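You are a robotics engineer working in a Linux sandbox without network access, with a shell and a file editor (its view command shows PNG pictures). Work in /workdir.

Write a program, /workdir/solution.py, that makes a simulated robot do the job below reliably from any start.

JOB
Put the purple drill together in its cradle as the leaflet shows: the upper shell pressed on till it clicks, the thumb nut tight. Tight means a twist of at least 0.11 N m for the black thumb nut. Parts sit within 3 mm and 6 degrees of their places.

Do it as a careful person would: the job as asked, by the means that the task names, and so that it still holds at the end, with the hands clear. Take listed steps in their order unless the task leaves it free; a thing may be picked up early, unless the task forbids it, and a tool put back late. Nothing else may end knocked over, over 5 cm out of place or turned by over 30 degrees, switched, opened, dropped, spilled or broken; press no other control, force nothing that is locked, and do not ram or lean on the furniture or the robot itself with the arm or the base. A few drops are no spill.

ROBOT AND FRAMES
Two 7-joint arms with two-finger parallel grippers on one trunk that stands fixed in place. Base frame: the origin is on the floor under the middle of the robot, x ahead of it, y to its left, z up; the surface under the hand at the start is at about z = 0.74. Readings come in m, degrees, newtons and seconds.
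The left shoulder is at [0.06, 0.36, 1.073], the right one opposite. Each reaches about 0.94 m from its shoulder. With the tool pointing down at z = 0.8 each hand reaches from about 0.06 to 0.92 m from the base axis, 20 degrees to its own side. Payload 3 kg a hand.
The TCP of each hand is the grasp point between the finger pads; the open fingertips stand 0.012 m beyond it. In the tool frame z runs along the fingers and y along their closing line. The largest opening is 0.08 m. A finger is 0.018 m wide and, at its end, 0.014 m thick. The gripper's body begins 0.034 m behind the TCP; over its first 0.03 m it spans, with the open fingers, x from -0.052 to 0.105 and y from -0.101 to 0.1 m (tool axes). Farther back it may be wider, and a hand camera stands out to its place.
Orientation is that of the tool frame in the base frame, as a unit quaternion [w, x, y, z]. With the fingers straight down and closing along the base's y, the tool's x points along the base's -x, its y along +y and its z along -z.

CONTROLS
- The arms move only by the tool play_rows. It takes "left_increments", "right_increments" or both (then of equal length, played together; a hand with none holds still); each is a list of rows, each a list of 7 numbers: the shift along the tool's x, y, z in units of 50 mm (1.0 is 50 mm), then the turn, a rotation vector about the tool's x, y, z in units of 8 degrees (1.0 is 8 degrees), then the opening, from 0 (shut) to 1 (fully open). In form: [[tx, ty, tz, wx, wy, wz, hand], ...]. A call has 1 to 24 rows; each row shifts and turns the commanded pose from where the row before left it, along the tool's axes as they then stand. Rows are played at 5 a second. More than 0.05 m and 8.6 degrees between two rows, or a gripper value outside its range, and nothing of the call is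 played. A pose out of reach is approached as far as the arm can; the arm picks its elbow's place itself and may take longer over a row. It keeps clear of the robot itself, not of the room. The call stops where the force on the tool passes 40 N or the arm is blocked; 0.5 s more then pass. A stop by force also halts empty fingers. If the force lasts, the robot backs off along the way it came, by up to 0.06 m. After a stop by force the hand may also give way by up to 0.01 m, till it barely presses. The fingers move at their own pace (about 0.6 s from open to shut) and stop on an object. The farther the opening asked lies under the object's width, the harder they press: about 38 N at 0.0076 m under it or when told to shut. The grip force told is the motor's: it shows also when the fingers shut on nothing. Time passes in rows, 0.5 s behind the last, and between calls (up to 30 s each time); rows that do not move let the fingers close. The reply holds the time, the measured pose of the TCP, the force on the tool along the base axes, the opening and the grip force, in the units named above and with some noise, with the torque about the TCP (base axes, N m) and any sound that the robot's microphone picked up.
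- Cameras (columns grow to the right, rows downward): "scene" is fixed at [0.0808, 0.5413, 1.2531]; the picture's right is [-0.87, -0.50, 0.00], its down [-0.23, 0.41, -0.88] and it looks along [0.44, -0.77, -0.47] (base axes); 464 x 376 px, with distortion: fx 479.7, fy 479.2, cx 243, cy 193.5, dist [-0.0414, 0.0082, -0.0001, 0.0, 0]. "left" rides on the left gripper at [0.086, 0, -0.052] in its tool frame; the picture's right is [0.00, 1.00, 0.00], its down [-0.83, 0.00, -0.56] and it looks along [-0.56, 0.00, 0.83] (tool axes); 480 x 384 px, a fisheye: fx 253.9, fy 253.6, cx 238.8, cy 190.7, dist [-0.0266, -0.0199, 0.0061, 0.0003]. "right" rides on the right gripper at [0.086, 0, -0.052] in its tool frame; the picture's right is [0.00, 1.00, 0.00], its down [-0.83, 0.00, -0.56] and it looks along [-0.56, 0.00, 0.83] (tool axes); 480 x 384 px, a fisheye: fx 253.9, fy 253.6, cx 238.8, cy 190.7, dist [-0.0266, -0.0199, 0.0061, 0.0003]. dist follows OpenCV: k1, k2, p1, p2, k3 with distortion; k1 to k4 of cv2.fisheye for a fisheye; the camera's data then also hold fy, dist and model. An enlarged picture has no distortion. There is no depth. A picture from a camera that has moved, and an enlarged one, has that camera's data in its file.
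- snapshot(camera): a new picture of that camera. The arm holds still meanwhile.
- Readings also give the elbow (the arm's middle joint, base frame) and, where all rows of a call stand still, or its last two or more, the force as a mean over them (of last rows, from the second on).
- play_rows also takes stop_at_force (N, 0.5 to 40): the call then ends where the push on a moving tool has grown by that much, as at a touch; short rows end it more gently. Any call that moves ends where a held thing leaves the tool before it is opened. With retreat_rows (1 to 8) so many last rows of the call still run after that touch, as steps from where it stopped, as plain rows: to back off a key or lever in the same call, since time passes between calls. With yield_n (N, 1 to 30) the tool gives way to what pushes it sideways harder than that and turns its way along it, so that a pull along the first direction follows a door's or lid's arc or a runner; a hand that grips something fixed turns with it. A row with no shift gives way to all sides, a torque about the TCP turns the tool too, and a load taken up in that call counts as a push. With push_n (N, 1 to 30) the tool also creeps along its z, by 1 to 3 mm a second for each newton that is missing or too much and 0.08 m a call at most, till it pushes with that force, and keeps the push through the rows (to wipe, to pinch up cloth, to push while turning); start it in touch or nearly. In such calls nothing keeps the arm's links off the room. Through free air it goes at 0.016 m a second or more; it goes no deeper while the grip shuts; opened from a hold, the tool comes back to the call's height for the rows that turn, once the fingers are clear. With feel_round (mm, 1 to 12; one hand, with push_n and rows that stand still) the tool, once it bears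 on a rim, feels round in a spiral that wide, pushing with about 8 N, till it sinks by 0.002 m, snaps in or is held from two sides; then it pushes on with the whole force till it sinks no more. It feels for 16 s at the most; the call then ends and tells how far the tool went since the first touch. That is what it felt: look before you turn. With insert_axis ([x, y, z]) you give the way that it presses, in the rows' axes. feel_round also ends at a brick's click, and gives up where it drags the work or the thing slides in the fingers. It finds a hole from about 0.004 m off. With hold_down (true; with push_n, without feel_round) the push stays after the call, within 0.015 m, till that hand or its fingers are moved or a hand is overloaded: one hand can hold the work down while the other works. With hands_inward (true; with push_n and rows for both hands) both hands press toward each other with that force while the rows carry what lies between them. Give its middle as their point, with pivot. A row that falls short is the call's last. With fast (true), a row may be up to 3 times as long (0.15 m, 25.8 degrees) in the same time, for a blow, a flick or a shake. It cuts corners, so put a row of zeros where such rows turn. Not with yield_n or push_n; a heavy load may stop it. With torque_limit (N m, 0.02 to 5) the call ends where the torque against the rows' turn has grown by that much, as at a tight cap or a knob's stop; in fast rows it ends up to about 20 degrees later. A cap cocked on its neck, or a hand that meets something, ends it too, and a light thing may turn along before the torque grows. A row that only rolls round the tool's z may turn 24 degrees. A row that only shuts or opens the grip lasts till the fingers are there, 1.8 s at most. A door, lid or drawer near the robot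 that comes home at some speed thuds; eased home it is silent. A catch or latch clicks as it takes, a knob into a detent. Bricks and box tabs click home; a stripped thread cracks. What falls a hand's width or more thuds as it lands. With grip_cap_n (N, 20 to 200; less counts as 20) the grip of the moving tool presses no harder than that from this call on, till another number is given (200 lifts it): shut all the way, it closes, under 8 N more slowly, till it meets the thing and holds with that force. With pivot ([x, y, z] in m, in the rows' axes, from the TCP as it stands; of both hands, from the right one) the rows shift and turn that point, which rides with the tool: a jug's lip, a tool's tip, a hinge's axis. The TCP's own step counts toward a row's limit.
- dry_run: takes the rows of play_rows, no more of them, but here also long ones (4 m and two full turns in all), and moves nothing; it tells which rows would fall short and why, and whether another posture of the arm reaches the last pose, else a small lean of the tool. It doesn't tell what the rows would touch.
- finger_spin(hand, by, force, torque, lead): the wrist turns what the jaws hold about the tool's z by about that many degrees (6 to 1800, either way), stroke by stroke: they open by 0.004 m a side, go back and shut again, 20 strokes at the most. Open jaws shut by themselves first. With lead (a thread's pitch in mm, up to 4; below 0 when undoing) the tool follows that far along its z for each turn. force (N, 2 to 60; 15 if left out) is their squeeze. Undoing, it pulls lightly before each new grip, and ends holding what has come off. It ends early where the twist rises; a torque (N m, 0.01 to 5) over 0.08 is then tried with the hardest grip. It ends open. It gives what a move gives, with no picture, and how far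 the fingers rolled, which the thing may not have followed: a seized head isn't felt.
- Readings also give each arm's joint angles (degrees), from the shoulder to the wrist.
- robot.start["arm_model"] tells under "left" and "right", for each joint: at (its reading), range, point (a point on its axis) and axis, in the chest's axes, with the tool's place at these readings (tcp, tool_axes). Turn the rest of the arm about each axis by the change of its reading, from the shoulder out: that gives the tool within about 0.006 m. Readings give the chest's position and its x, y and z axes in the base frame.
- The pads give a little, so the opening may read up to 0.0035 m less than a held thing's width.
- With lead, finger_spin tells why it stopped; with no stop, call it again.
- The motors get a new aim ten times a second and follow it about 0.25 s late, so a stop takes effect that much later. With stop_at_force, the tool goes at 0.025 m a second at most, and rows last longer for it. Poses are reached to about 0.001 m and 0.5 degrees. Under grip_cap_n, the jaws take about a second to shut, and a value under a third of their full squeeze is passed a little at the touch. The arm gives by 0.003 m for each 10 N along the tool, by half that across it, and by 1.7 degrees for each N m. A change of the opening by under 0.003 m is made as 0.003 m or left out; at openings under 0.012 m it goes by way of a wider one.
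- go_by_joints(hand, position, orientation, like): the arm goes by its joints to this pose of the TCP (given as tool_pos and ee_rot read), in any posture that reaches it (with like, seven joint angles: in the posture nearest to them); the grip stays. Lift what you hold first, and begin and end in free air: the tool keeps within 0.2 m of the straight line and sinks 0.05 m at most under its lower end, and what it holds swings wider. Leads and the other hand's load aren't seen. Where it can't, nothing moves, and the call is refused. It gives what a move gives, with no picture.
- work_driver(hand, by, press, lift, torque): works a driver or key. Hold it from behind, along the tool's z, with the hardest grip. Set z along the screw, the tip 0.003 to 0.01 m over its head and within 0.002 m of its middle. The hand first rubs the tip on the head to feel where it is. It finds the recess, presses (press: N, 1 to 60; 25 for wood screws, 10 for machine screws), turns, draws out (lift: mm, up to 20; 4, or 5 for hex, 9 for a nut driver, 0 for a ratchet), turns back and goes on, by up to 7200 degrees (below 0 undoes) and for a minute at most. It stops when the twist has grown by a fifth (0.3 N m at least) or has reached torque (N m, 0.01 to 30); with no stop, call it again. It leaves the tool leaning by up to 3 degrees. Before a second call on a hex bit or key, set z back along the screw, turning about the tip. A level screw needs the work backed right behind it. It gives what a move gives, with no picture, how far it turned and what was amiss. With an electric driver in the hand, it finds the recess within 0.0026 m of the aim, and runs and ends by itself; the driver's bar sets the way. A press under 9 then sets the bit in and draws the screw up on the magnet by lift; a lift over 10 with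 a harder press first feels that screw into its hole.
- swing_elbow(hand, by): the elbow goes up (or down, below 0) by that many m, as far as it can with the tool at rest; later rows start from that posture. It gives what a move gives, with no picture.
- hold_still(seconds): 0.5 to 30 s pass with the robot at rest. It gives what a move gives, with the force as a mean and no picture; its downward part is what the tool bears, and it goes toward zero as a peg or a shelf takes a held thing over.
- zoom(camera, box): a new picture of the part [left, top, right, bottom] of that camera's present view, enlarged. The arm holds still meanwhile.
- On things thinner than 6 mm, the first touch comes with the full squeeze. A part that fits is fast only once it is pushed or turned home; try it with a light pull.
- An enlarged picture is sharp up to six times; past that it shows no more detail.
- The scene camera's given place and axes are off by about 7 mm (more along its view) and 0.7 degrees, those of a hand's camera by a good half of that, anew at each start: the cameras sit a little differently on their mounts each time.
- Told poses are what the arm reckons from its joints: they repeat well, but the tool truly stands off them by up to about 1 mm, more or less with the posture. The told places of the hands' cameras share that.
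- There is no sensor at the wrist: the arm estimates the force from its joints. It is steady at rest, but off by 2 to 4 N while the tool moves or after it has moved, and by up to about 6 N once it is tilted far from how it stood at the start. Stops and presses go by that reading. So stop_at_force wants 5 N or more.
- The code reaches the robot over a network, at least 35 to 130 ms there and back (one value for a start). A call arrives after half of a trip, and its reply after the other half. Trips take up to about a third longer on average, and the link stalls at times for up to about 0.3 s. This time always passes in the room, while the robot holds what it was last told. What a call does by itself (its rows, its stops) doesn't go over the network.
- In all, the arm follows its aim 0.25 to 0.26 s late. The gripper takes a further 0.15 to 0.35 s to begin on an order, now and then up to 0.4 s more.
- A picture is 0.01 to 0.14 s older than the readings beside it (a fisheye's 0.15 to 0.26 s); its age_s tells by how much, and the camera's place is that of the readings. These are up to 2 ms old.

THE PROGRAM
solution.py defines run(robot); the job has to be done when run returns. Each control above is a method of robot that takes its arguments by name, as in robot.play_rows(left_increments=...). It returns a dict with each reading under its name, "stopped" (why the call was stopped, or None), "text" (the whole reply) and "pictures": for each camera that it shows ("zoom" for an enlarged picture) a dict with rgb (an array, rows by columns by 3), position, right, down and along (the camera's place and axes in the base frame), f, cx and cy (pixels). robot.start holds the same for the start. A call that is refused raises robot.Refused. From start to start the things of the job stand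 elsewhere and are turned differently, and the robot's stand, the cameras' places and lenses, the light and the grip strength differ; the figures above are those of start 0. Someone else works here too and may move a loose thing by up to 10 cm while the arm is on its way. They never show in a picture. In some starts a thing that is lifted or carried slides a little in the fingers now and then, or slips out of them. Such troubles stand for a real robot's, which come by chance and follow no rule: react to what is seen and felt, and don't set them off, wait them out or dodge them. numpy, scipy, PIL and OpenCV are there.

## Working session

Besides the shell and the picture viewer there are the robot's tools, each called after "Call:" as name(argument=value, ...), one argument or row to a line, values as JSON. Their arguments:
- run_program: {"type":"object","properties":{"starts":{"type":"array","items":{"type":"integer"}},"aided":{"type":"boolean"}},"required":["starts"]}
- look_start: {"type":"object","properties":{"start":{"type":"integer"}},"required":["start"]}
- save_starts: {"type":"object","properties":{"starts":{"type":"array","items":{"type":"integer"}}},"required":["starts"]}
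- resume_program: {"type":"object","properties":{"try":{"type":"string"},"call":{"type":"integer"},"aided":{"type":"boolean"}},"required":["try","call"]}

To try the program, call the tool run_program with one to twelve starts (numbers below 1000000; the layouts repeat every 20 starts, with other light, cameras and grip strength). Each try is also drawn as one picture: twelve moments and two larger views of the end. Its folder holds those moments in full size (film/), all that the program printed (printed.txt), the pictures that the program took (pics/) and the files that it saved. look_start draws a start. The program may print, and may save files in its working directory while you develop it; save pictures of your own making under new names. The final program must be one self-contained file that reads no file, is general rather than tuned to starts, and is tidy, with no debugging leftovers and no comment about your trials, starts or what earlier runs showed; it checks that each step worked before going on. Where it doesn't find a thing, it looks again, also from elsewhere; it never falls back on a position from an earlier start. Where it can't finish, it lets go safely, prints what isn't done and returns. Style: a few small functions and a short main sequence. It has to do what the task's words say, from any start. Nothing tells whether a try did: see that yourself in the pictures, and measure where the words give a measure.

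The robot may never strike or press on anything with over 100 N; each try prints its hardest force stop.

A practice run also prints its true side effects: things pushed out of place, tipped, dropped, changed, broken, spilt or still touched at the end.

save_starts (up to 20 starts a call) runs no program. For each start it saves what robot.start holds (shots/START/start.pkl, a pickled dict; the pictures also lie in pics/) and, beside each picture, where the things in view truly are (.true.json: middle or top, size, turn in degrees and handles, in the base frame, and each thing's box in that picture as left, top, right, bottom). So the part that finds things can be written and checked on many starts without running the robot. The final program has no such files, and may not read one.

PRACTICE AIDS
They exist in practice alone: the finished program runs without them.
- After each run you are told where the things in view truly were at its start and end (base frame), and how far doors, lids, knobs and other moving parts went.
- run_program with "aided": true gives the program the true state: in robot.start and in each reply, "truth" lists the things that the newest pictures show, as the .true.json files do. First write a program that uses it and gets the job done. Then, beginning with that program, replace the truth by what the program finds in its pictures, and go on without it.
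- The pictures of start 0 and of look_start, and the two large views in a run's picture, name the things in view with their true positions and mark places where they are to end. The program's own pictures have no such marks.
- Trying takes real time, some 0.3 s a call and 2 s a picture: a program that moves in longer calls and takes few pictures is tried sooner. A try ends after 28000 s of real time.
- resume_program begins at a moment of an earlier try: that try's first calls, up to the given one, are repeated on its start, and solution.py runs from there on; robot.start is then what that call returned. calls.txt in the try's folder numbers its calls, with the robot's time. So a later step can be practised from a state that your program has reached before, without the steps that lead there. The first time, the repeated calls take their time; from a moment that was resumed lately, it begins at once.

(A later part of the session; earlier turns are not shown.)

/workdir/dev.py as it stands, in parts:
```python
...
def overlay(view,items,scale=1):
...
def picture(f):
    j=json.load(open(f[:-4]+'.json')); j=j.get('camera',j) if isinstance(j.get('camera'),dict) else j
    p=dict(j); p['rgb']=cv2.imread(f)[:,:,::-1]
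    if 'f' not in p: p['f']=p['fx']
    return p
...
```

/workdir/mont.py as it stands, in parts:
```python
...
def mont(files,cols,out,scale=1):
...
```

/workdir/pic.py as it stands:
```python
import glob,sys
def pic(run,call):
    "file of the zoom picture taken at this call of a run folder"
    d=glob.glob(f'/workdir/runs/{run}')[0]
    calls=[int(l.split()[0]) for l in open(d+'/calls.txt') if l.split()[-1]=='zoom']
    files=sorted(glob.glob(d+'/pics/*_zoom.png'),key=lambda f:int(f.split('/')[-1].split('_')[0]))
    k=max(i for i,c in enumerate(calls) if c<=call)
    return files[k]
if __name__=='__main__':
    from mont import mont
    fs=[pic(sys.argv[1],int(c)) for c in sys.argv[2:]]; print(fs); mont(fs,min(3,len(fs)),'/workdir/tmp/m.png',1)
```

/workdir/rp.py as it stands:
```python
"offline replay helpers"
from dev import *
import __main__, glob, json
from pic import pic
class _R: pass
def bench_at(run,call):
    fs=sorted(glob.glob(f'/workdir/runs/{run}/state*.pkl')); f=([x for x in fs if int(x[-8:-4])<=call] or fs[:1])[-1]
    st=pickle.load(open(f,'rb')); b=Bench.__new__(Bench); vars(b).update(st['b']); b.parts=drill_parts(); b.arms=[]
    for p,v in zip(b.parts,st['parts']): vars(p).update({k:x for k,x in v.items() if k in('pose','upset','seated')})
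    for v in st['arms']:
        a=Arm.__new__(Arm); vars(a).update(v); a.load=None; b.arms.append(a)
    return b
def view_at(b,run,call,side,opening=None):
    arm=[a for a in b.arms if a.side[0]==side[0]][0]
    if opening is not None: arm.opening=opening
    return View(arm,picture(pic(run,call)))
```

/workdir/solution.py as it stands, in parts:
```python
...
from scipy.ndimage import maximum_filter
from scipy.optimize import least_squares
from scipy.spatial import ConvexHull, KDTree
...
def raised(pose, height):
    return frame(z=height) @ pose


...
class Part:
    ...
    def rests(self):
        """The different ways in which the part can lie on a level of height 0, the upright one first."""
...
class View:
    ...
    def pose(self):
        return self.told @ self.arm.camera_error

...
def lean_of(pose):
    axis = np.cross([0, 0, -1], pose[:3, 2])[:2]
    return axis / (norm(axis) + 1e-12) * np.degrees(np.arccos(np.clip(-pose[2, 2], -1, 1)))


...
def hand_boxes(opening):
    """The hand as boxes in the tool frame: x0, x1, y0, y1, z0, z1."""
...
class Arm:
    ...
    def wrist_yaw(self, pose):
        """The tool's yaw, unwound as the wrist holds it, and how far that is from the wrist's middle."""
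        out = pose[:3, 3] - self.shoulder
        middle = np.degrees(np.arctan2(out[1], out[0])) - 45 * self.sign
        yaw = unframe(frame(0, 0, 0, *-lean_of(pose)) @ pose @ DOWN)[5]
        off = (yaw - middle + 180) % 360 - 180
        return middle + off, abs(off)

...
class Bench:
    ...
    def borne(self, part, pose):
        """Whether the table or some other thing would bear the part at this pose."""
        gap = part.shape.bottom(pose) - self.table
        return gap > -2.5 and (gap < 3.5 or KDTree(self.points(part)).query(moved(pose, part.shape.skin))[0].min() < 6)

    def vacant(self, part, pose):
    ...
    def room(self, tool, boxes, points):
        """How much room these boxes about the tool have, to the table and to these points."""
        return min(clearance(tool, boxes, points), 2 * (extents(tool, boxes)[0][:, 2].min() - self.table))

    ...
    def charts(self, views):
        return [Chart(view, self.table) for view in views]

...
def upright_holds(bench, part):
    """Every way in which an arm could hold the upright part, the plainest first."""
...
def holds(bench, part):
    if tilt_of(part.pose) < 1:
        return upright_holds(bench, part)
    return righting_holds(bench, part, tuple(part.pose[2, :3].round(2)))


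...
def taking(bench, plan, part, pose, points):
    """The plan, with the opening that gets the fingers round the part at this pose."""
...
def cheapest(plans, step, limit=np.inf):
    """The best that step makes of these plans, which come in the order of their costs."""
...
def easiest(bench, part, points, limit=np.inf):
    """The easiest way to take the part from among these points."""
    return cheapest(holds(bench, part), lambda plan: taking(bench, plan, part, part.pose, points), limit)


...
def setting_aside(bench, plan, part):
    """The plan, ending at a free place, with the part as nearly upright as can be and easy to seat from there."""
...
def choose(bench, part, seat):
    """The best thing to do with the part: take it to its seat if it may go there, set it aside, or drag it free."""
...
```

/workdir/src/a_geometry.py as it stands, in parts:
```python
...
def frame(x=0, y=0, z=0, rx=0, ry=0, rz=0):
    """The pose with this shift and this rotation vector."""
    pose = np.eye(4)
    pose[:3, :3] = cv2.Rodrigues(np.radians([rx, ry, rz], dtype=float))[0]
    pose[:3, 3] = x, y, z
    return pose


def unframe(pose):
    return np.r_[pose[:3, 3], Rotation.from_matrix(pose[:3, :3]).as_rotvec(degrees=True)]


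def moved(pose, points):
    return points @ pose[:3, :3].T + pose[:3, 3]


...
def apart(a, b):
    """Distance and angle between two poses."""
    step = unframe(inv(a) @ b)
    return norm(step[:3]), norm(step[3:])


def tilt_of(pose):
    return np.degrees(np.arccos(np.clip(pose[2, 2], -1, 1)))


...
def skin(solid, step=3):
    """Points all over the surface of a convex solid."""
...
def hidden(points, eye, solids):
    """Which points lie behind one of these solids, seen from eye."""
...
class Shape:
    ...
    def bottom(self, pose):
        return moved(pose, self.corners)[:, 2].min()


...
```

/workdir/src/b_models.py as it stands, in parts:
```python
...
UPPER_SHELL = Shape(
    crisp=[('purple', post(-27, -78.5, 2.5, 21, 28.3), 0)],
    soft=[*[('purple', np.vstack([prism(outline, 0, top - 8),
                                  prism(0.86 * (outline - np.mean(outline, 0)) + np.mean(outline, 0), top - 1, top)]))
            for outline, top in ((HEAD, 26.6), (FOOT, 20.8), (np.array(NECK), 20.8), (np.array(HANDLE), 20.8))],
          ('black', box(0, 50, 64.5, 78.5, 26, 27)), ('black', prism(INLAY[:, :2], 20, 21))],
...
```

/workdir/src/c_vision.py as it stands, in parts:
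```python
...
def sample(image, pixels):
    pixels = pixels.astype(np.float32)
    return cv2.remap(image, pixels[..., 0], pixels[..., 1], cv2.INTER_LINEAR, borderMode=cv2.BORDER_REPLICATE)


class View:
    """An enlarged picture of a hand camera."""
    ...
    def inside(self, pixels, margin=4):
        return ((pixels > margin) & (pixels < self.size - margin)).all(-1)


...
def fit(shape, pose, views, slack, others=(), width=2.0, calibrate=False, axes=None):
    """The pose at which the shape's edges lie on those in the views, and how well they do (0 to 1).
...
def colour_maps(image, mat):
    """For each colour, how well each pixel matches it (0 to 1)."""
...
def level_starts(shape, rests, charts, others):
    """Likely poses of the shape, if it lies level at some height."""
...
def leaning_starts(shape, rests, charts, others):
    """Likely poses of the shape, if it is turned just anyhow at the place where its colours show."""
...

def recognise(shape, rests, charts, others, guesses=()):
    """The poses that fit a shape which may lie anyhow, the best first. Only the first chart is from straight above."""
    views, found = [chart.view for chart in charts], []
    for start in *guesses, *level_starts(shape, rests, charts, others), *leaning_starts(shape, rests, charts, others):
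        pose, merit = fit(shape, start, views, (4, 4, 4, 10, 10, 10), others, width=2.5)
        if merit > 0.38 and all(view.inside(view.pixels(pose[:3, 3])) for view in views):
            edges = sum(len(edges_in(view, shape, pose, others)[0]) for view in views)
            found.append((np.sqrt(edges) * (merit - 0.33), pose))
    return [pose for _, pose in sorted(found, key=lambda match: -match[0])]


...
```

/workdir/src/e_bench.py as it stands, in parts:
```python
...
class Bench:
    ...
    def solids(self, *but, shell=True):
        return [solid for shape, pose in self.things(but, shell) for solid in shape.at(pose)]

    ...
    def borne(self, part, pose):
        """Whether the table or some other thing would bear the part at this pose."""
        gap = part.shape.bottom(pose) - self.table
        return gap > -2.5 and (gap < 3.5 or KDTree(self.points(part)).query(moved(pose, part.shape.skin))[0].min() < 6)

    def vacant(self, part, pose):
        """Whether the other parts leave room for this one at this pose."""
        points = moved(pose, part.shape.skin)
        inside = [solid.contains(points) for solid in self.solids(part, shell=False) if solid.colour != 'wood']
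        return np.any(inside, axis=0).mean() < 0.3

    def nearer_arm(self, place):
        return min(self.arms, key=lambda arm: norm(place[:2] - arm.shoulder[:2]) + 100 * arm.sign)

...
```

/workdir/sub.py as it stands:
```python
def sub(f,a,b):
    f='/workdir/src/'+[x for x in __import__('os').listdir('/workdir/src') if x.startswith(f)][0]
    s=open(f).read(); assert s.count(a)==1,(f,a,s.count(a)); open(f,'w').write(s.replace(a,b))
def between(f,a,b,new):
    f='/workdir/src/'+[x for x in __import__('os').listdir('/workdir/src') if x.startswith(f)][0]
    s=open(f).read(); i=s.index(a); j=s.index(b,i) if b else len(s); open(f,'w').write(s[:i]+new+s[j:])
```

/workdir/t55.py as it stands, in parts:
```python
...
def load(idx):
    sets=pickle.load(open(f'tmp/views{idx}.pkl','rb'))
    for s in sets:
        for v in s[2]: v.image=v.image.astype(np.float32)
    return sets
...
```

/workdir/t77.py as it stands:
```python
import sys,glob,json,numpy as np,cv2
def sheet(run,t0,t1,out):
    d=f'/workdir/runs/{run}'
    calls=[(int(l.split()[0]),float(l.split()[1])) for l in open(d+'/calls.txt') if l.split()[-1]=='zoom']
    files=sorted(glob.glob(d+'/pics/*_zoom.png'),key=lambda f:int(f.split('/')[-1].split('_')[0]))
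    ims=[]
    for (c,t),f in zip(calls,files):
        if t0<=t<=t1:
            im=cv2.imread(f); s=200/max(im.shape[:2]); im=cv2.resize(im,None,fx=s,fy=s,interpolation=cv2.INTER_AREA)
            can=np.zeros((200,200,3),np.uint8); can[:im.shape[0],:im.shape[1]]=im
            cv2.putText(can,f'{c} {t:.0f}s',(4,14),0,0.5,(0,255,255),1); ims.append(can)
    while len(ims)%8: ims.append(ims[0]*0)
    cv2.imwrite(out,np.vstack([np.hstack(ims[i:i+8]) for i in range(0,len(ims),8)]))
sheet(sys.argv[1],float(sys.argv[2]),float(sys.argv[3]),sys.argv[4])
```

```bash
cd /workdir && for r in 040_start166 041_start170; do grep -n "test drop\|identify\|not here\|FOUND\|recognise\|search\| find" runs/$r/log.txt | head -24 | cut -c1-200; echo; done; python t77.py 040_start166 640 1150 tmp/a.png;  python t77.py 041_start170 720 1050 tmp/b.png; python -c "
import cv2,numpy as np
cv2.imwrite('tmp/m.png',np.vstack([np.pad(cv2.imread(f'tmp/{k}.png'),((0,12),(0,0),(0,0)),constant_values=255) for k in 'ab']))"
```

```text
3:    #436 search UPPER_SHELL [(0.57, array([ 720.1,  155.8, -133. ])), (0.57, array([ 720.1,  155.9, -133. ]))]
18:    !! Mishap test drop
19:  !! Mishap test drop
23:    #479 [358s] find upper shell
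24:      #487 search UPPER_SHELL [(0.5, array([728.7, -87.9, -57.7])), (0.3, array([733.1, -86.5, -58.1])), (0.17, array([718.9, -88.6, -53.9]))]
25:      #501 search UPPER_SHELL [(0.27, array([727.2, -88. , -56.8]))]
26:      #501 search UPPER_SHELL []
27:      #501 recognise6 [727.9 -86.9 803.4   1.2   6.  -57.4] [0.84]
28:      FOUND upper shell [727.9 -86.9 803.4   1.2   6.  -57.4] tilt 6 upset True 
43:    #528 [489s] find upper shell
44:      #533 search UPPER_SHELL [(0.31, array([460.3, 141.7,  88.9])), (0.17, array([462.5, 139.9,  91.6]))]
45:      #546 search UPPER_SHELL [(0.4, array([460.5, 140.3,  90.6]))]
46:      #546 search UPPER_SHELL []
47:      #546 recognise11 [460.3 138.8 740.5  -0.4   0.2  91.8] [0.85]
48:      FOUND upper shell [460.3 138.8 740.6  -0.    0.   91.8] tilt 0 upset False 
50:    #552 search UPPER_SHELL [(0.59, array([460.4, 139.1,  91.7])), (0.59, array([460.4, 139.1,  91.7]))]
65:    !! Mishap test drop
66:  !! Mishap test drop
70:    #593 [622s] find upper shell
71:      #599 search UPPER_SHELL [(0.21, array([670.3,  33.9, -76.3])), (0.17, array([668. ,  28.4, -72.9])), (0.16, array([672.6,  22.9, -74.6]))]
72:      #612 search UPPER_SHELL []
73:      #612 search UPPER_SHELL []
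74:      #612 recognise17 None []
75:      not here upper shell [671.5 -21.  740.6   0.    0.    0. ] tilt 0 upset True 

3:    #502 search UPPER_SHELL [(0.59, array([ 509.1,  110.7, -156.6])), (0.59, array([ 509.1,  110.7, -156.6]))]
18:    !! Mishap test drop
19:  !! Mishap test drop
23:    #538 [423s] find upper shell
24:      #543 search UPPER_SHELL [(0.21, array([617.2, -19.2, -76.4])), (0.18, array([618.4, -24.7, -74.3])), (0.17, array([624.7, -28.1, -74.3]))]
25:      #556 search UPPER_SHELL []
26:      #556 search UPPER_SHELL []
27:      #556 recognise6 None []
28:      not here upper shell [631.7 -60.6 739.6   0.    0.    0. ] tilt 0 upset True 
29:      #571 search UPPER_SHELL []
30:      #571 search UPPER_SHELL []
31:      #571 recognise7 [ 601.3  -25.6  785.9   14.3 -113.5   50.1] [0.5]
32:      not here upper shell [631.7 -60.6 739.6   0.    0.    0. ] tilt 0 upset True 
33:      #611 search UPPER_SHELL [(0.28, array([648. , -42.6, -68.4])), (0.23, array([619.4, -25.9, -70. ])), (0.17, array([ 695.2,  -71.3, -142. ]))]
34:      #625 search UPPER_SHELL []
35:      #625 search UPPER_SHELL []
36:      #625 recognise8 None []
37:      not here upper shell [631.7 -60.6 739.6   0.    0.    0. ] tilt 0 upset True 
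38:      #640 search UPPER_SHELL []
39:      #640 search UPPER_SHELL []
40:      #640 recognise9 [614.8   3.8 779.8 -53.6  96.2  91.7] [0.65]
41:      not here upper shell [631.7 -60.6 739.6   0.    0.    0. ] tilt 0 upset True 
42:      #655 search UPPER_SHELL []
43:      #655 search UPPER_SHELL []
```

View /workdir/tmp/m.png

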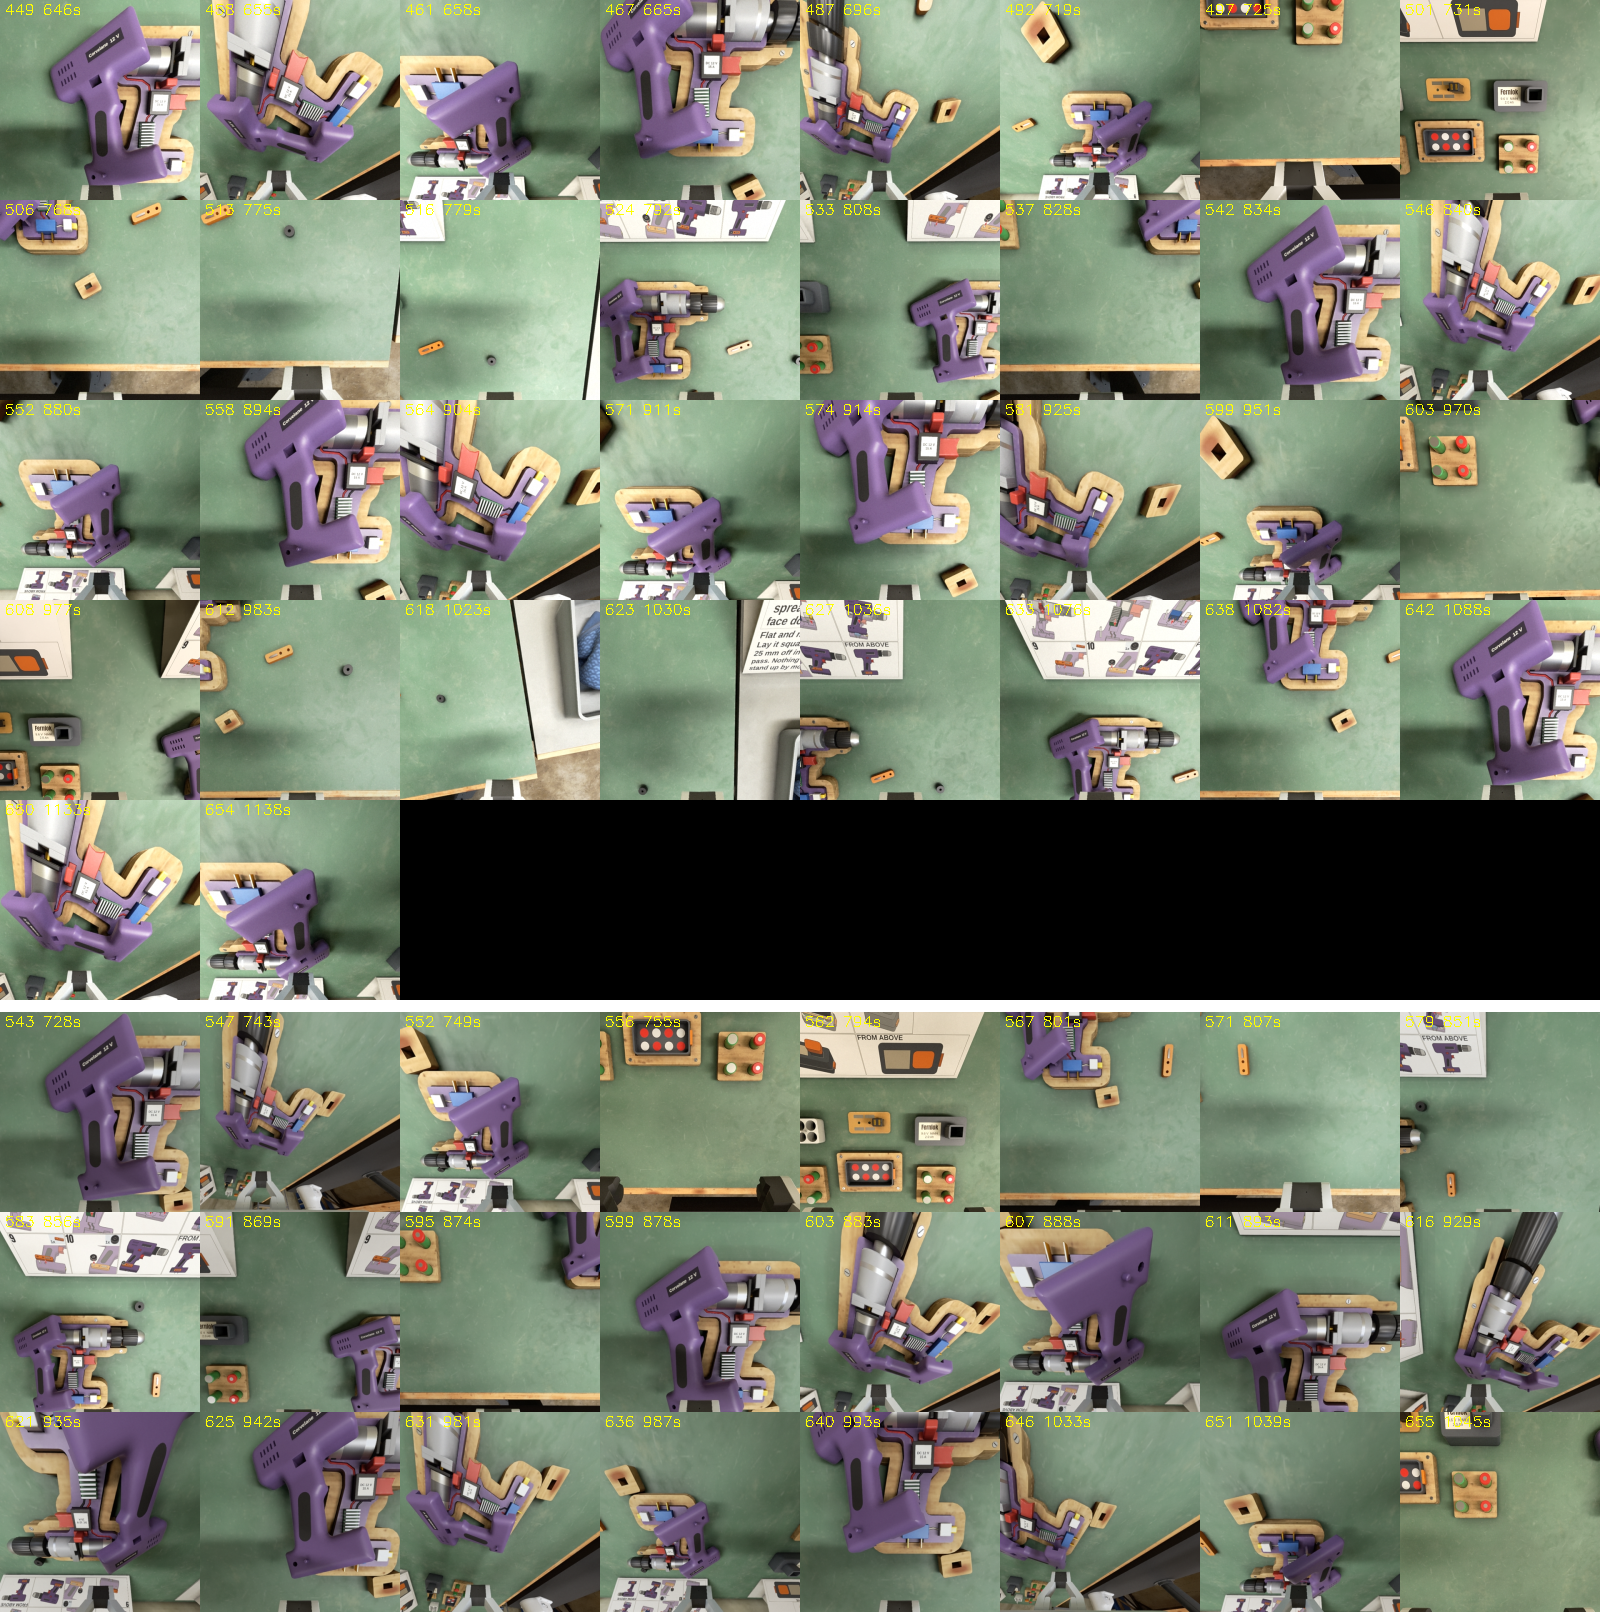

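```bash
cd /workdir && cat > t84.py <<'E'
from rp import *
import sys
from scipy.optimize import differential_evolution
def propped_start(shape, guess, views):
    """The pose within a good tilt of the guess at which the shape's colours fall best on those in the views."""
    eye, spots = moved(inv(guess), guess[:3, 3] + [0, 0, 1000]), {}
    for solid in shape.solids:
        spots.setdefault(solid.colour, []).append(skin(solid.corners))
    spots = {colour: np.vstack(points) for colour, points in spots.items()}
    spots = {colour: points[~hidden(points, eye, shape.solids)] for colour, points in spots.items()}
    spots = {colour: points[::len(points) // 150 + 1] for colour, points in spots.items() if len(points)}
    maps = [{colour: cv2.GaussianBlur(np.float32(image), (0, 0), 3)
             for colour, image in colour_maps(view.image, view.mat).items() if colour in spots} for view in views]

    def misfit(steps):
        turns = Rotation.from_rotvec(steps[3:].T, degrees=True).as_matrix() @ guess[:3, :3]
        total = 0
        for colour, points in spots.items():
            points = points @ turns.transpose(0, 2, 1) + (guess[:3, 3] + steps[:3].T)[:, None]
            for view, images in zip(views, maps):
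                pixels = view.pixels(points)
                total -= np.log(0.1 + np.where(view.inside(pixels), sample(images[colour], pixels), 0.2).mean(1))
        return total

    limits = [(-50, 50)] * 3 + [(-45, 45)] * 2 + [(-25, 25)]
    r = differential_evolution(misfit, limits, popsize=60, maxiter=150, tol=0, seed=0, polish=False,
                                  updating='deferred', vectorized=True)
    step=r.x; print('  misfit',round(r.fun,2),step.round())
    return frame(*guess[:3, 3] + step[:3], *step[3:]) @ frame(*-guess[:3, 3]) @ guess
def files(run): return sorted(glob.glob(f'/workdir/runs/{run}/pics/*_zoom.png'),key=lambda f:int(f.split('/')[-1].split('_')[0]))
def case(key):
    run,base,c0={'a':('040_start166','037_start166',429),'b':('041_start170','037_start170',495)}[key]
    b=bench_at(base,c0)
    calls=[int(l.split()[0]) for l in open(f'runs/{run}/calls.txt') if l.split()[-1]=='zoom']
    F=files(run); calls=calls[-len(F):] if len(calls)>len(F) else calls
    return b,run,calls,F
if __name__=='__main__':
  ims=[]
  for key,end,g in ('a',612,(670.3,33.9,777,0,0,-76.3)),('b',556,(617.2,-19.2,777,0,0,-76.4)),('b',625,(648,-42.6,802,0,0,-68.4)):
    b,run,calls,F=case(key); part=b.parts[7]
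    k=max(i for i,c in enumerate(calls) if c<=end); print(key,len(calls),len(F),calls[k-2:k+1])
    guess=frame(*g); arm=b.nearer_arm(guess[:3,3]); arm.opening=0
    views=[View(arm,picture(f)) for f in F[k-2:k+1]]
    t=time.time(); p=propped_start(UPPER_SHELL,guess,views); t=time.time()-t
    q,m=fit(UPPER_SHELL,p,views,(4,4,4,10,10,10),b.solids(part),width=2.5)
    print(f'  {t:.0f}s',unframe(q).round(),'tilt',round(tilt_of(q)),'merit',round(m,2),'moved',np.round(apart(p,q),1),b.borne(part,q),b.vacant(part,q),'bottom',round(UPPER_SHELL.bottom(q)-b.table,1))
    pickle.dump(q,open(f'tmp/{key}{end}.pkl','wb'))
    ims+=[cv2.resize(overlay(v,[(UPPER_SHELL,q)]),(450,450)) for v in views]
  mont(ims,3,'tmp/m.png')
E
OMP_NUM_THREADS=1 python t84.py
```

```text
a 268 268 [603, 608, 612]
  misfit 2.69 [  5. -18.  17. -41.  11.   7.]
  5s [673.  16. 796. -41. -18. -65.] tilt 42 merit 0.3 moved [3.8 0.7] False True bottom -17.3
b 273 273 [547, 552, 556]
  misfit 2.59 [  6. -18.  18. -44.   9.   5.]
  5s [622. -36. 796. -40. -19. -68.] tilt 42 merit 0.3 moved [2.1 2.9] False True bottom -14.1
b 273 273 [616, 621, 625]
  misfit 2.57 [-25.   6.  -7. -45.   8.  -1.]
  5s [623. -36. 796. -45. -18. -65.] tilt 46 merit 0.28 moved [1.9 0.9] False True bottom -21.6
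```

View /workdir/tmp/m.png

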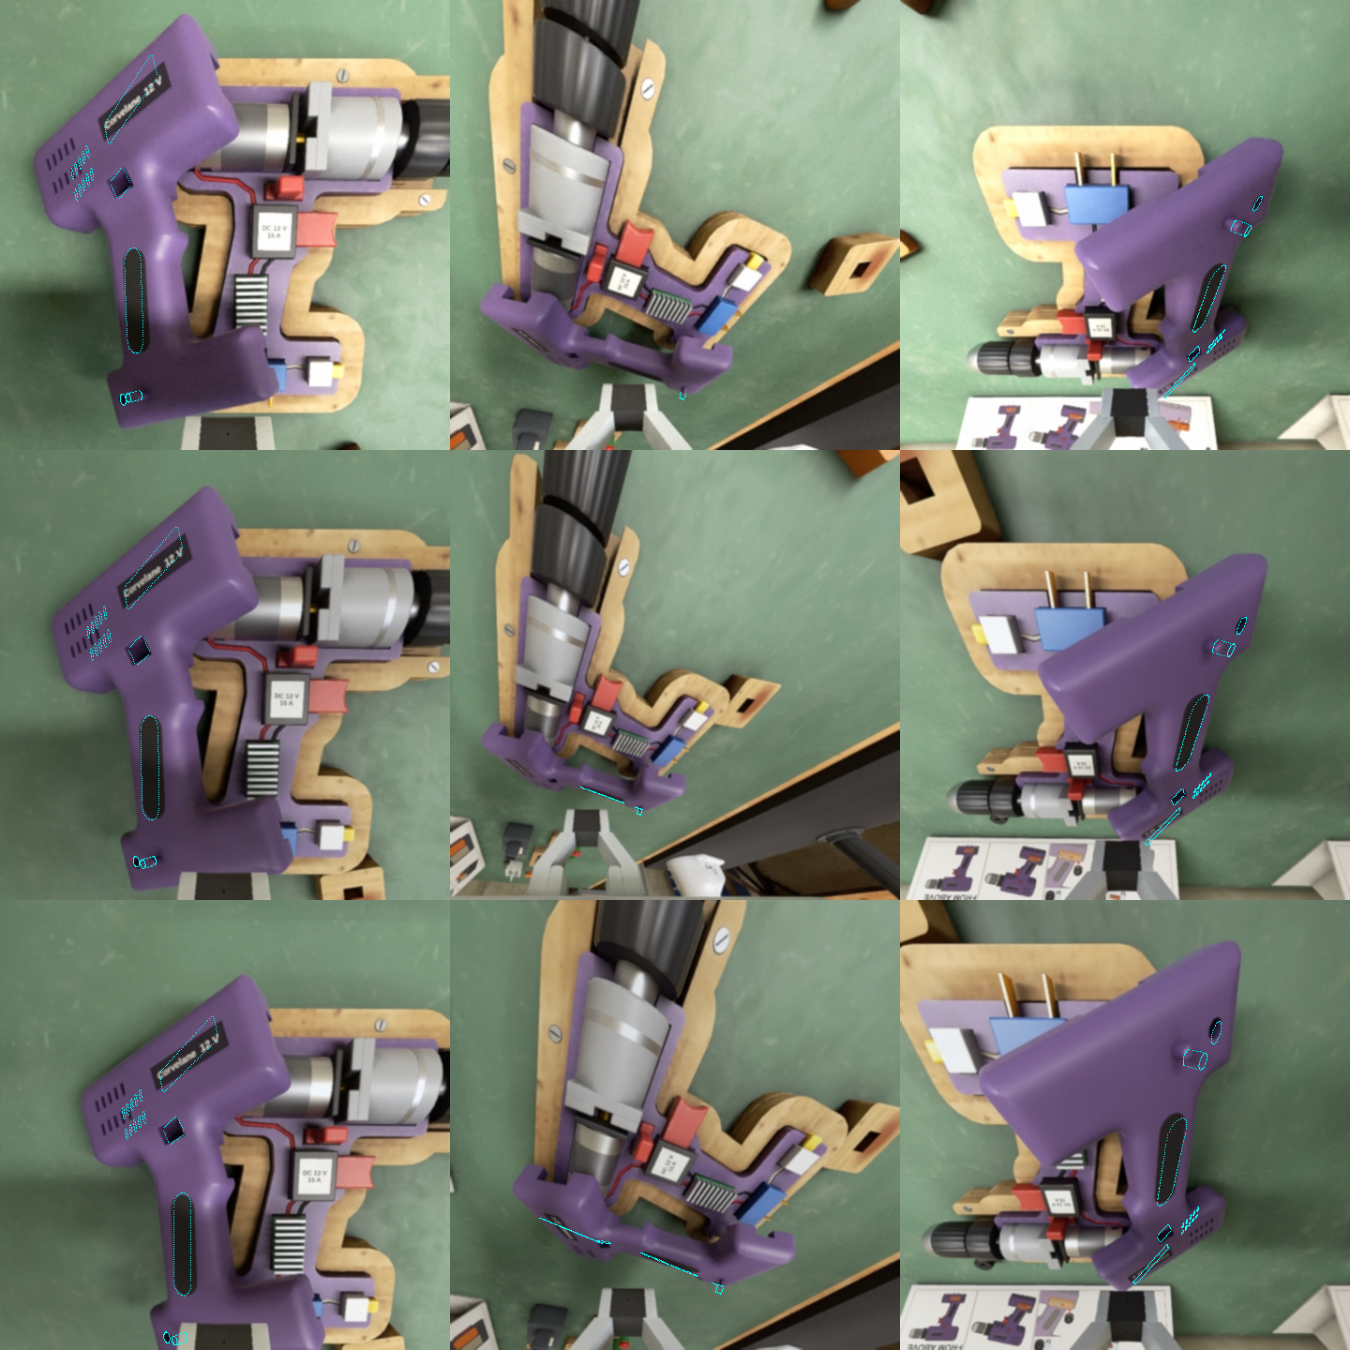

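```bash
cd /workdir && python - <<'E'
s=open('t84.py').read()
s=s.replace("""    q,m=fit(UPPER_SHELL,p,views,(4,4,4,10,10,10),b.solids(part),width=2.5)
""","""    pts=UPPER_SHELL.points; dark=np.vstack([x.corners for x in UPPER_SHELL.solids if x.colour=='black']); mid=dark.mean(0); ax=np.linalg.svd(dark-mid)[2][0]
    fs=[fit(UPPER_SHELL,p@frame(*mid,*ax*r)@frame(*-mid),views,(4,4,4,10,10,10),b.solids(part),width=2.5) for r in range(-24,25,3)]
    print('  ',[round(float(f[1]),2) for f in fs]); q,m=max(fs,key=lambda f:f[1])
""")
open('t84.py','w').write(s)
E
OMP_NUM_THREADS=1 python t84.py
```

```text
a 268 268 [603, 608, 612]
  misfit 2.69 [  5. -18.  17. -41.  11.   7.]
   [0.6, 0.62, 0.71, 0.71, 0.6, 0.59, 0.52, 0.36, 0.3, 0.28, 0.24, 0.19, 0.2, 0.15, 0.13, 0.16, 0.15]
  5s [672.  19. 791. -28. -10. -68.] tilt 28 merit 0.71 moved [ 5.1 15.2] True True bottom -1.2
b 273 273 [547, 552, 556]
  misfit 2.59 [  6. -18.  18. -44.   9.   5.]
   [0.62, 0.71, 0.71, 0.6, 0.6, 0.54, 0.47, 0.4, 0.3, 0.22, 0.21, 0.19, 0.19, 0.15, 0.13, 0.19, 0.15]
  5s [622. -32. 791. -28. -11. -69.] tilt 28 merit 0.71 moved [ 6.3 16.6] True True bottom -1.5
b 273 273 [616, 621, 625]
  misfit 2.57 [-25.   6.  -7. -45.   8.  -1.]
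   [0.75, 0.75, 0.63, 0.62, 0.61, 0.46, 0.4, 0.29, 0.28, 0.28, 0.23, 0.21, 0.17, 0.17, 0.14, 0.14, 0.13]
  5s [622. -32. 791. -28. -11. -69.] tilt 28 merit 0.75 moved [ 6.3 17.4] True True bottom -1.6
```

View /workdir/tmp/m.png

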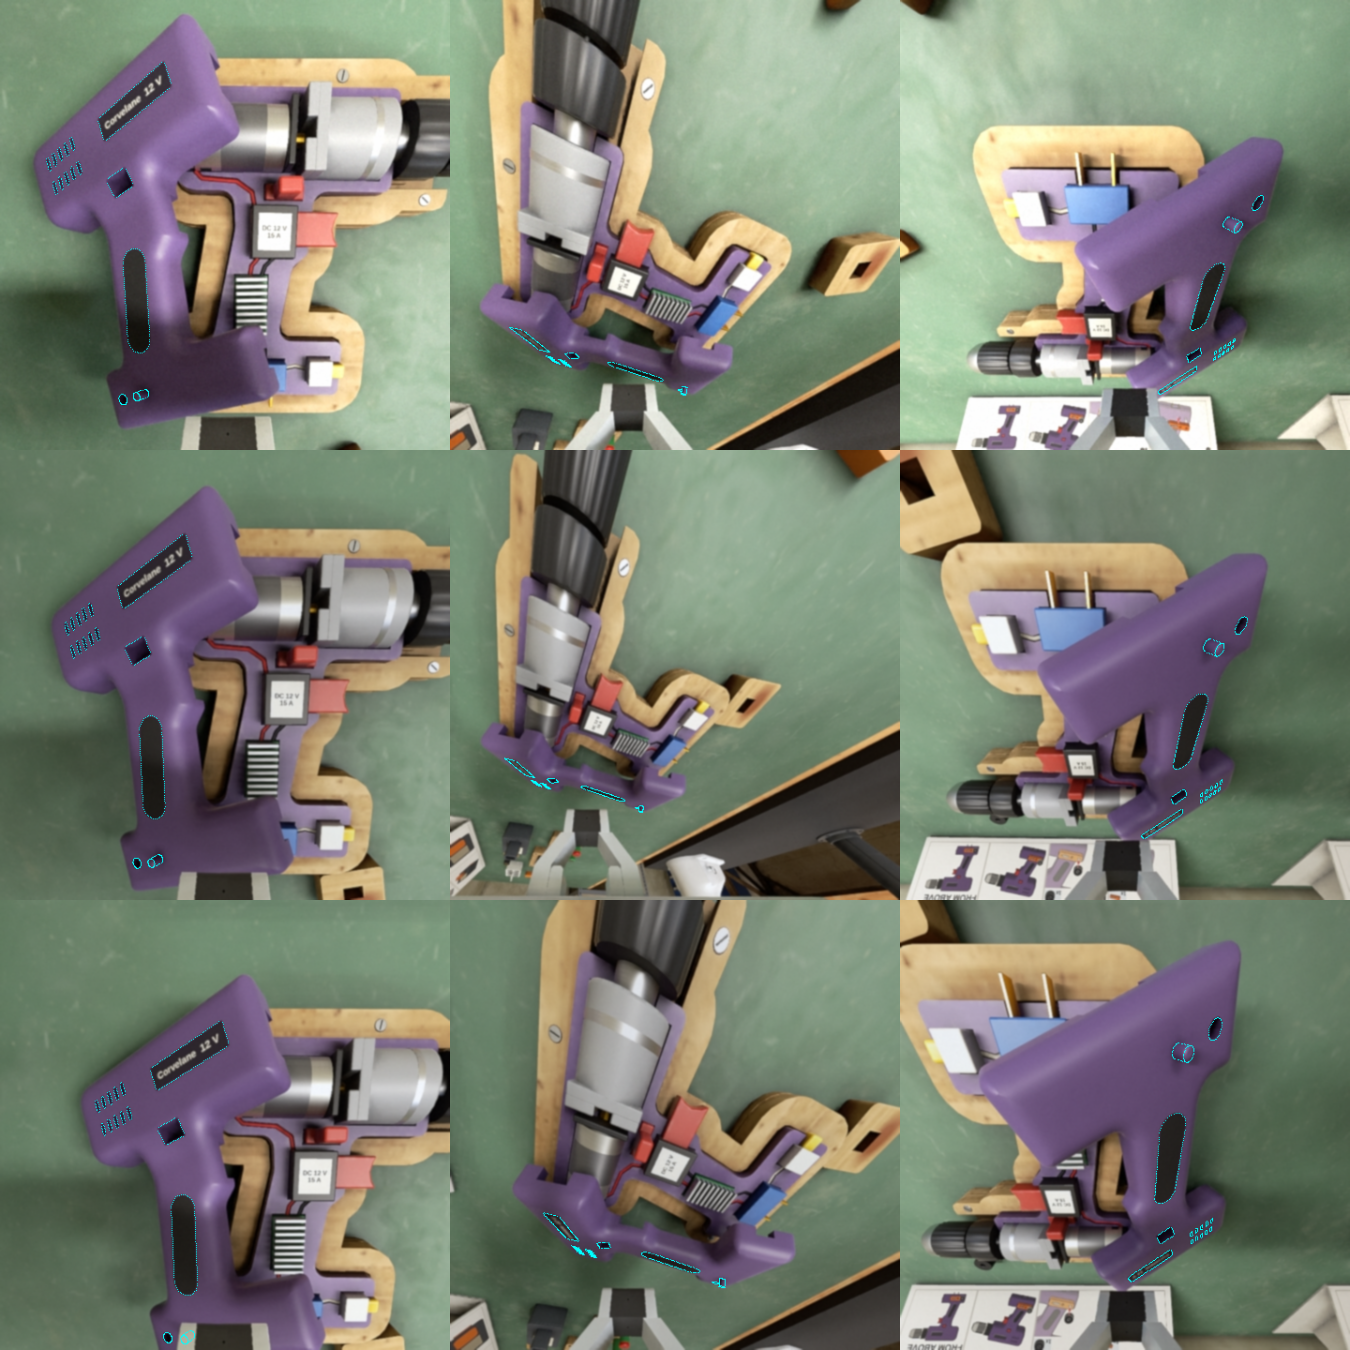

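```bash
cd /workdir && cat > t85.py <<'E'
from t84 import *
exec(open('src/f_job.py').read())
def desc(b,p,part):
    if not p.arm: return 'none'
    tool=part.pose@p.grip; pts=b.points(part)
    return f'{p.arm.side} {p.action} cost {p.cost:.0f} w {p.width:.0f} open {p.opening or 0:.0f} sq {p.square} grip {unframe(p.grip)[:3].round(0)} griptilt {tilt_of(p.grip):.0f} lean {lean_of(tool).round(0)} yaw {p.arm.wrist_yaw(tool)[0]:.0f} room {b.room(tool,hand_boxes(p.opening or 0),pts):.1f} goal {None if p.goal is None else unframe(p.goal).round()}'
if __name__=='__main__':
  for key,f in ('a','a612'),('b','b556'):
    b,run,calls,F=case(key); part=b.parts[7]; part.pose=pickle.load(open(f'tmp/{f}.pkl','rb')); part.upset=True
    pts=b.points(part); t=time.time()
    H=holds(b,part); print(key,len(H),f'{time.time()-t:.0f}s',desc(b,easiest(b,part,pts),part))
    p=cheapest(upright_holds(b,part),lambda plan: taking(b,plan,part,part.pose,pts)); print('  upright',desc(b,p,part))
    print('  ',desc(b,setting_aside(b,p,part),part))
    try: print('  choose',desc(b,choose(b,part,True),part))
    except Mishap as e: print('  ',e)
E
OMP_NUM_THREADS=1 python t85.py; sed -n 28,42p runs/040_start166/log.txt | cut -c1-200; ls t*.py | tail -12 | tr '\n' ' '; grep -l "test drop" *.py tmp/*.py runs/04[012]*/solution.py; tail -32 runs/041_start170/solution.py
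```

```text
a 174 2s right seat cost 8 w 61 open 73 sq False grip [38. 66. 19.] griptilt 148 lean [5. 2.] yaw 114 room 6.6 goal None
  upright right seat cost 6 w 44 open 56 sq True grip [-14. -19.  15.] griptilt 174 lean [-25.   1.] yaw 13 room 12.5 goal None
   right set down cost 6 w 44 open 56 sq True grip [-14. -19.  15.] griptilt 174 lean [-25.   1.] yaw 13 room 12.5 goal [600. 160. 741.   0.   0.   0.]
  choose right set down cost 8 w 61 open 73 sq False grip [38. 66. 19.] griptilt 148 lean [5. 2.] yaw 114 room 6.6 goal [ 480.  160.  751.    2.   -6. -101.]
b 180 2s right seat cost 1 w 61 open 73 sq False grip [36. 67. 18.] griptilt 151 lean [ 0. -0.] yaw 113 room 6.5 goal None
  upright right seat cost 2 w 44 open 56 sq True grip [-14. -20.  15.] griptilt 180 lean [-28.   7.] yaw 11 room 12.5 goal None
   right set down cost 2 w 44 open 56 sq True grip [-14. -20.  15.] griptilt 180 lean [-28.   7.] yaw 11 room 12.5 goal [600. 120. 740.   0.   0.   0.]
  choose right set down cost 1 w 61 open 73 sq False grip [36. 67. 18.] griptilt 151 lean [ 0. -0.] yaw 113 room 6.5 goal [560. 140. 750.   3.  -5. -99.]
      FOUND upper shell [727.9 -86.9 803.4   1.2   6.  -57.4] tilt 6 upset True 
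  plan right cost 18 pitch 6 roll -24 w 42 open 54 lift 0 set down goal [460.  140.  750.7  -4.5  -4.7  91.8]
  #501 [448s] take upper shell
    #506 sight7 [ 0.7 -0.   0.1  0.   0.  -0. ] [0.84, 0.84, 0.84, 0.84, 0.44, 0.63, 0.37] 
    #509 settle [-0.3  0.1  0.3  0.   0.3  0.1]
    #510 play_rows {'stop_at_force': 9} STOP: None F [0.0, -0.2, 1.1] pos [0.6744, -0.1534, 0.8174] op 0.0548 []
    #511 settle [-0.1  0.2 -0.2  0.1 -0.1  0.1]
    #513 fit8 UPPER_SHELL moved [ 0.   0.3 -0.2  0.2  0.1  0.1] merit 0.82
    #516 fit9 UPPER_SHELL moved [0.1 0.3 0.  0.  0.  0.1] merit 0.80
    held vs plan [ 0.2  0.8 -0.3  0.3  0.3  0.3] opening 41.300000000000004 
  #517 [475s] set_down upper shell
    #524 hold10 same [ 0.1 -0.2  0.1  0.   0.1  0.1] upper shell shift 0.26 [0.76, 0.76, 0.76, 0.76, 0.71, 0.65, 0.66] op 41.3 ratio 0.95
    #525 play_rows {'stop_at_force': 8} STOP: None F [1.8, -0.1, 0.6] pos [0.5392, 0.1676, 0.7742] op 0.0413 []
    #525 [488s] let_go
  #528 [489s] locate upper shell
t76.py t77.py t78.py t79.py t8.py t80.py t81.py t82.py t83.py t84.py t85.py t9.py tmp/drop2.py
tmp/drop3.py
tmp/drop4.py
runs/040_start166/solution.py
runs/041_start170/solution.py
runs/042_start175/solution.py
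        a=Arm.__new__(Arm); vars(a).update(v); a.robot=robot; a.load=None; b.arms.append(a)
    _S['n']=st['n']; return b
_run=run
def run(robot):
    try: (globals().get('_resume') or _run)(_Rb(robot))
    except Exception: _log(_tb.format_exc()); print(_tb.format_exc()[-600:])
    _log('END',_S['n'],f"{_t.time()-_S['t0']:.0f}s")

_lower=lower; _take=take; _done={}
def lower(b,part,plan):
    i=b.parts.index(part); arm=plan.arm
    k=_S.setdefault('key',int(b.shell[0,3]+b.shell[1,3]+b.parts[9].pose[0,3]+1000*b.robot.start['right_tool_pos'][0]+b.arms[0].camera_error[0,3]*100))
    if i not in (7,8) or _done.get(i,0)>=(2 if i==7 else 1): return _lower(b,part,plan)
    _done[i]=_done.get(i,0)+1; rng=np.random.default_rng(abs(i+k+17*_done[i]))
    a=rng.uniform(0,6.28); r=rng.uniform(10,130 if i==7 else 50)
    goal=frame(r*np.cos(a),r*np.sin(a),rng.uniform(5,30))@arm.aim@frame(rz=rng.uniform(-35,35))
    b.glide(arm,arm.drawn_in(goal))
    _log('NOTE drop',part.name,unframe(inv(b.shell)@arm.pose@arm.held))
    arm.set_grip(80); arm.rest(); arm.set_grip(0); arm.rest()
    raise Mishap('test drop')

def _resume(robot):
    S=robot.start['clock']
    path=_PATHS[min(_PATHS,key=lambda t:abs(t-S))]
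    b=_restore(robot,path)
    for a in b.arms: a.rest(); a.aim=a.pose
    *inner, shell, holder, nut = b.parts
    steps=[(place,p) for p in inner+[shell] if not p.seated]+[(press_shut,shell),(place,holder)]
    for s in steps:
        if not attempt(b,*s): print('Not done',s[0]); break
    withdraw(b)
_PATHS={608.6: '/workdir/runs/037_start166/state0429.pkl', 667.4: '/workdir/runs/037_start170/state0495.pkl', 875.4: '/workdir/runs/037_start175/state0616.pkl', 757.4: '/workdir/runs/037_start160/state0555.pkl', 733.8: '/workdir/runs/037_start162/state0505.pkl', 810.5: '/workdir/runs/037_start192/state0542.pkl'}
```

```bash
cd /workdir && python - <<'E'
from sub import *
sub('a_',"from scipy.optimize import least_squares","from scipy.optimize import differential_evolution, least_squares")
sub('c_','''def recognise(shape, rests, charts, others, guesses=()):
    """The poses that fit a shape which may lie anyhow, the best first. Only the first chart is from straight above."""
    views, found = [chart.view for chart in charts], []
    for start in *guesses, *level_starts(shape, rests, charts, others), *leaning_starts(shape, rests, charts, others):
''','''def propped_starts(shape, guess, views):
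    """Likely poses of a flat shape with black marks along its top, if it lies propped up near the guess."""
    spots, maps = {}, [colour_maps(cv2.GaussianBlur(view.image, (0, 0), 1), view.mat) for view in views]
    for colour in shape.colours:
        points = np.vstack([skin(solid.corners) for solid in shape.solids if solid.colour == colour])
        points = points[~hidden(points, np.array([0, 0, 1000]), shape.solids)]
        spots[colour] = points[::len(points) // 150 + 1]
    maps = [{colour: cv2.GaussianBlur(images[colour], (0, 0), 3) for colour in spots} for images in maps]

    def misfit(steps):
        turns, total = Rotation.from_rotvec(steps[3:].T, degrees=True).as_matrix() @ guess[:3, :3], 0
        for colour, (view, images) in product(spots, zip(views, maps)):
            pixels = view.pixels(spots[colour] @ turns.transpose(0, 2, 1) + (guess[:3, 3] + steps[:3].T)[:, None])
            total -= np.log(0.1 + np.where(view.inside(pixels), sample(images[colour], pixels), 0.2).mean(1))
        return total

    step = differential_evolution(misfit, [(-50, 50)] * 3 + [(-45, 45)] * 3, popsize=60, maxiter=150, tol=0, seed=0,
                                  polish=False, updating='deferred', vectorized=True).x
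    pose = frame(*guess[:3, 3] + step[:3], *step[3:]) @ frame(*-guess[:3, 3]) @ guess
    middle = spots['black'].mean(0)
    axis = np.linalg.svd(spots['black'] - middle)[2][0]
    return [pose @ frame(*middle, *roll * axis) @ frame(*-middle) for roll in range(-30, 31, 3)]


def recognise(shape, rests, charts, others, guesses):
    """The poses that fit a shape which may lie anyhow, the best first. Only the first chart is from straight above."""
    views, found = [chart.view for chart in charts], []
    if shape is UPPER_SHELL:
        guesses = [*guesses, *propped_starts(shape, guesses[0], views)]
    for start in *guesses, *level_starts(shape, rests, charts, others), *leaning_starts(shape, rests, charts, others):
''')
sub('e_','''        return gap > -2.5 and (gap < 3.5 or KDTree(self.points(part)).query(moved(pose, part.shape.skin))[0].min() < 6)
''','''        if gap < 3.5:
            return gap > -max(2.5, part.shape.length / 45)
        return KDTree(self.points(part)).query(moved(pose, part.shape.skin))[0].min() < 6
''')
sub('e_','''    if tilt_of(part.pose) < 1:
        return upright_holds(bench, part)
''','''    if tilt_of(part.pose) < (45 if part.shape is UPPER_SHELL else 1):
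        return upright_holds(bench, part)
''')
E
awk 'length>120' src/[a-f]_*.py; cat > t86.py <<'E'
from t85 import *
exec(open('src/c_vision.py').read())
for key,end,g in ('a',612,(670.3,33.9,777,0,0,-76.3)),('b',556,(617.2,-19.2,777,0,0,-76.4)),('b',625,(648,-42.6,802,0,0,-68.4)),('b',640,(619.4,-25.9,740,0,0,-70)),('a',501,(728.7,-87.9,802,0,0,-57.7)),('a',546,(460.3,141.7,740,0,0,88.9)):
    b,run,calls,F=case(key); part=b.parts[7]
    k=max(i for i,c in enumerate(calls) if c<=end)
    guess=frame(*g); arm=b.nearer_arm(guess[:3,3]); arm.opening=0
    views=[View(arm,picture(f)) for f in F[k-2:k+1]]
    t=time.time(); R=recognise(UPPER_SHELL,[raised(r,b.table) for r in part.rests()],b.charts(views),b.solids(part),[guess]); t=time.time()-t
    q=next((p for p in R if b.borne(part,p) and b.vacant(part,p)),None)
    if q is None: print(key,end,'none'); continue
    part.pose=q; part.upset=True
    print(key,end,f'{t:.0f}s',unframe(q).round(),round(tilt_of(q)),round(fit(UPPER_SHELL,q,views,(4,4,4,10,10,10),b.solids(part),width=1)[1],2), desc(b,choose(b,part,True),part) if tilt_of(q)>1 else '')
E
OMP_NUM_THREADS=1 python t86.py; diff tmp/drop4.py <(tail -25 runs/041_start170/solution.py) | head
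```

```text
a 612 77s [672.  19. 791. -28. -10. -68.] 28 0.71 right set down cost 6 w 44 open 56 sq True grip [-14. -19.  15.] griptilt 174 lean [-25.   1.] yaw 13 room 12.5 goal [600. 160. 741.   0.   0.   0.]
b 556 112s [622. -32. 791. -28. -11. -69.] 28 0.71 right set down cost 2 w 44 open 56 sq True grip [-14. -20.  15.] griptilt 180 lean [-28.   7.] yaw 11 room 12.5 goal [600. 120. 740.   0.   0.   0.]
b 625 65s [622. -32. 791. -28. -11. -69.] 29 0.75 right set down cost 2 w 44 open 56 sq True grip [-14. -20.  15.] griptilt 180 lean [-28.   7.] yaw 11 room 12.5 goal [600. 120. 740.   0.   0.   0.]
b 640 none
a 501 74s [728. -87. 803.   1.   6. -57.] 6 0.84 right set down cost 2 w 44 open 56 sq True grip [-14. -20.  15.] griptilt 180 lean [4. 5.] yaw 24 room 7.1 goal [540. 180. 741.   0.   0.   0.]
a 546 53s [460. 139. 741.  -0.   0.  92.] 0 0.85 
```

```bash
cd /workdir && sed -e "s/if i not in (7,8) or/if i != 7 or/" -e "s/+\[(press_shut,shell),(place,holder)\]/+[(press_shut,shell)]/" tmp/drop4.py > tmp/drop5.py && ./mk tmp/drop5.py && tail -5 solution.py | cut -c1-150; rm -rf src_bak14; cp -r src src_bak14
```

```text
    steps=[(place,p) for p in inner+[shell] if not p.seated]+[(press_shut,shell)]
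    for s in steps:
        if not attempt(b,*s): print('Not done',s[0]); break
    withdraw(b)
_PATHS={608.6: '/workdir/runs/037_start166/state0429.pkl', 667.4: '/workdir/runs/037_start170/state0495.pkl', 875.4: '/workdir/runs/037_start175/state
```

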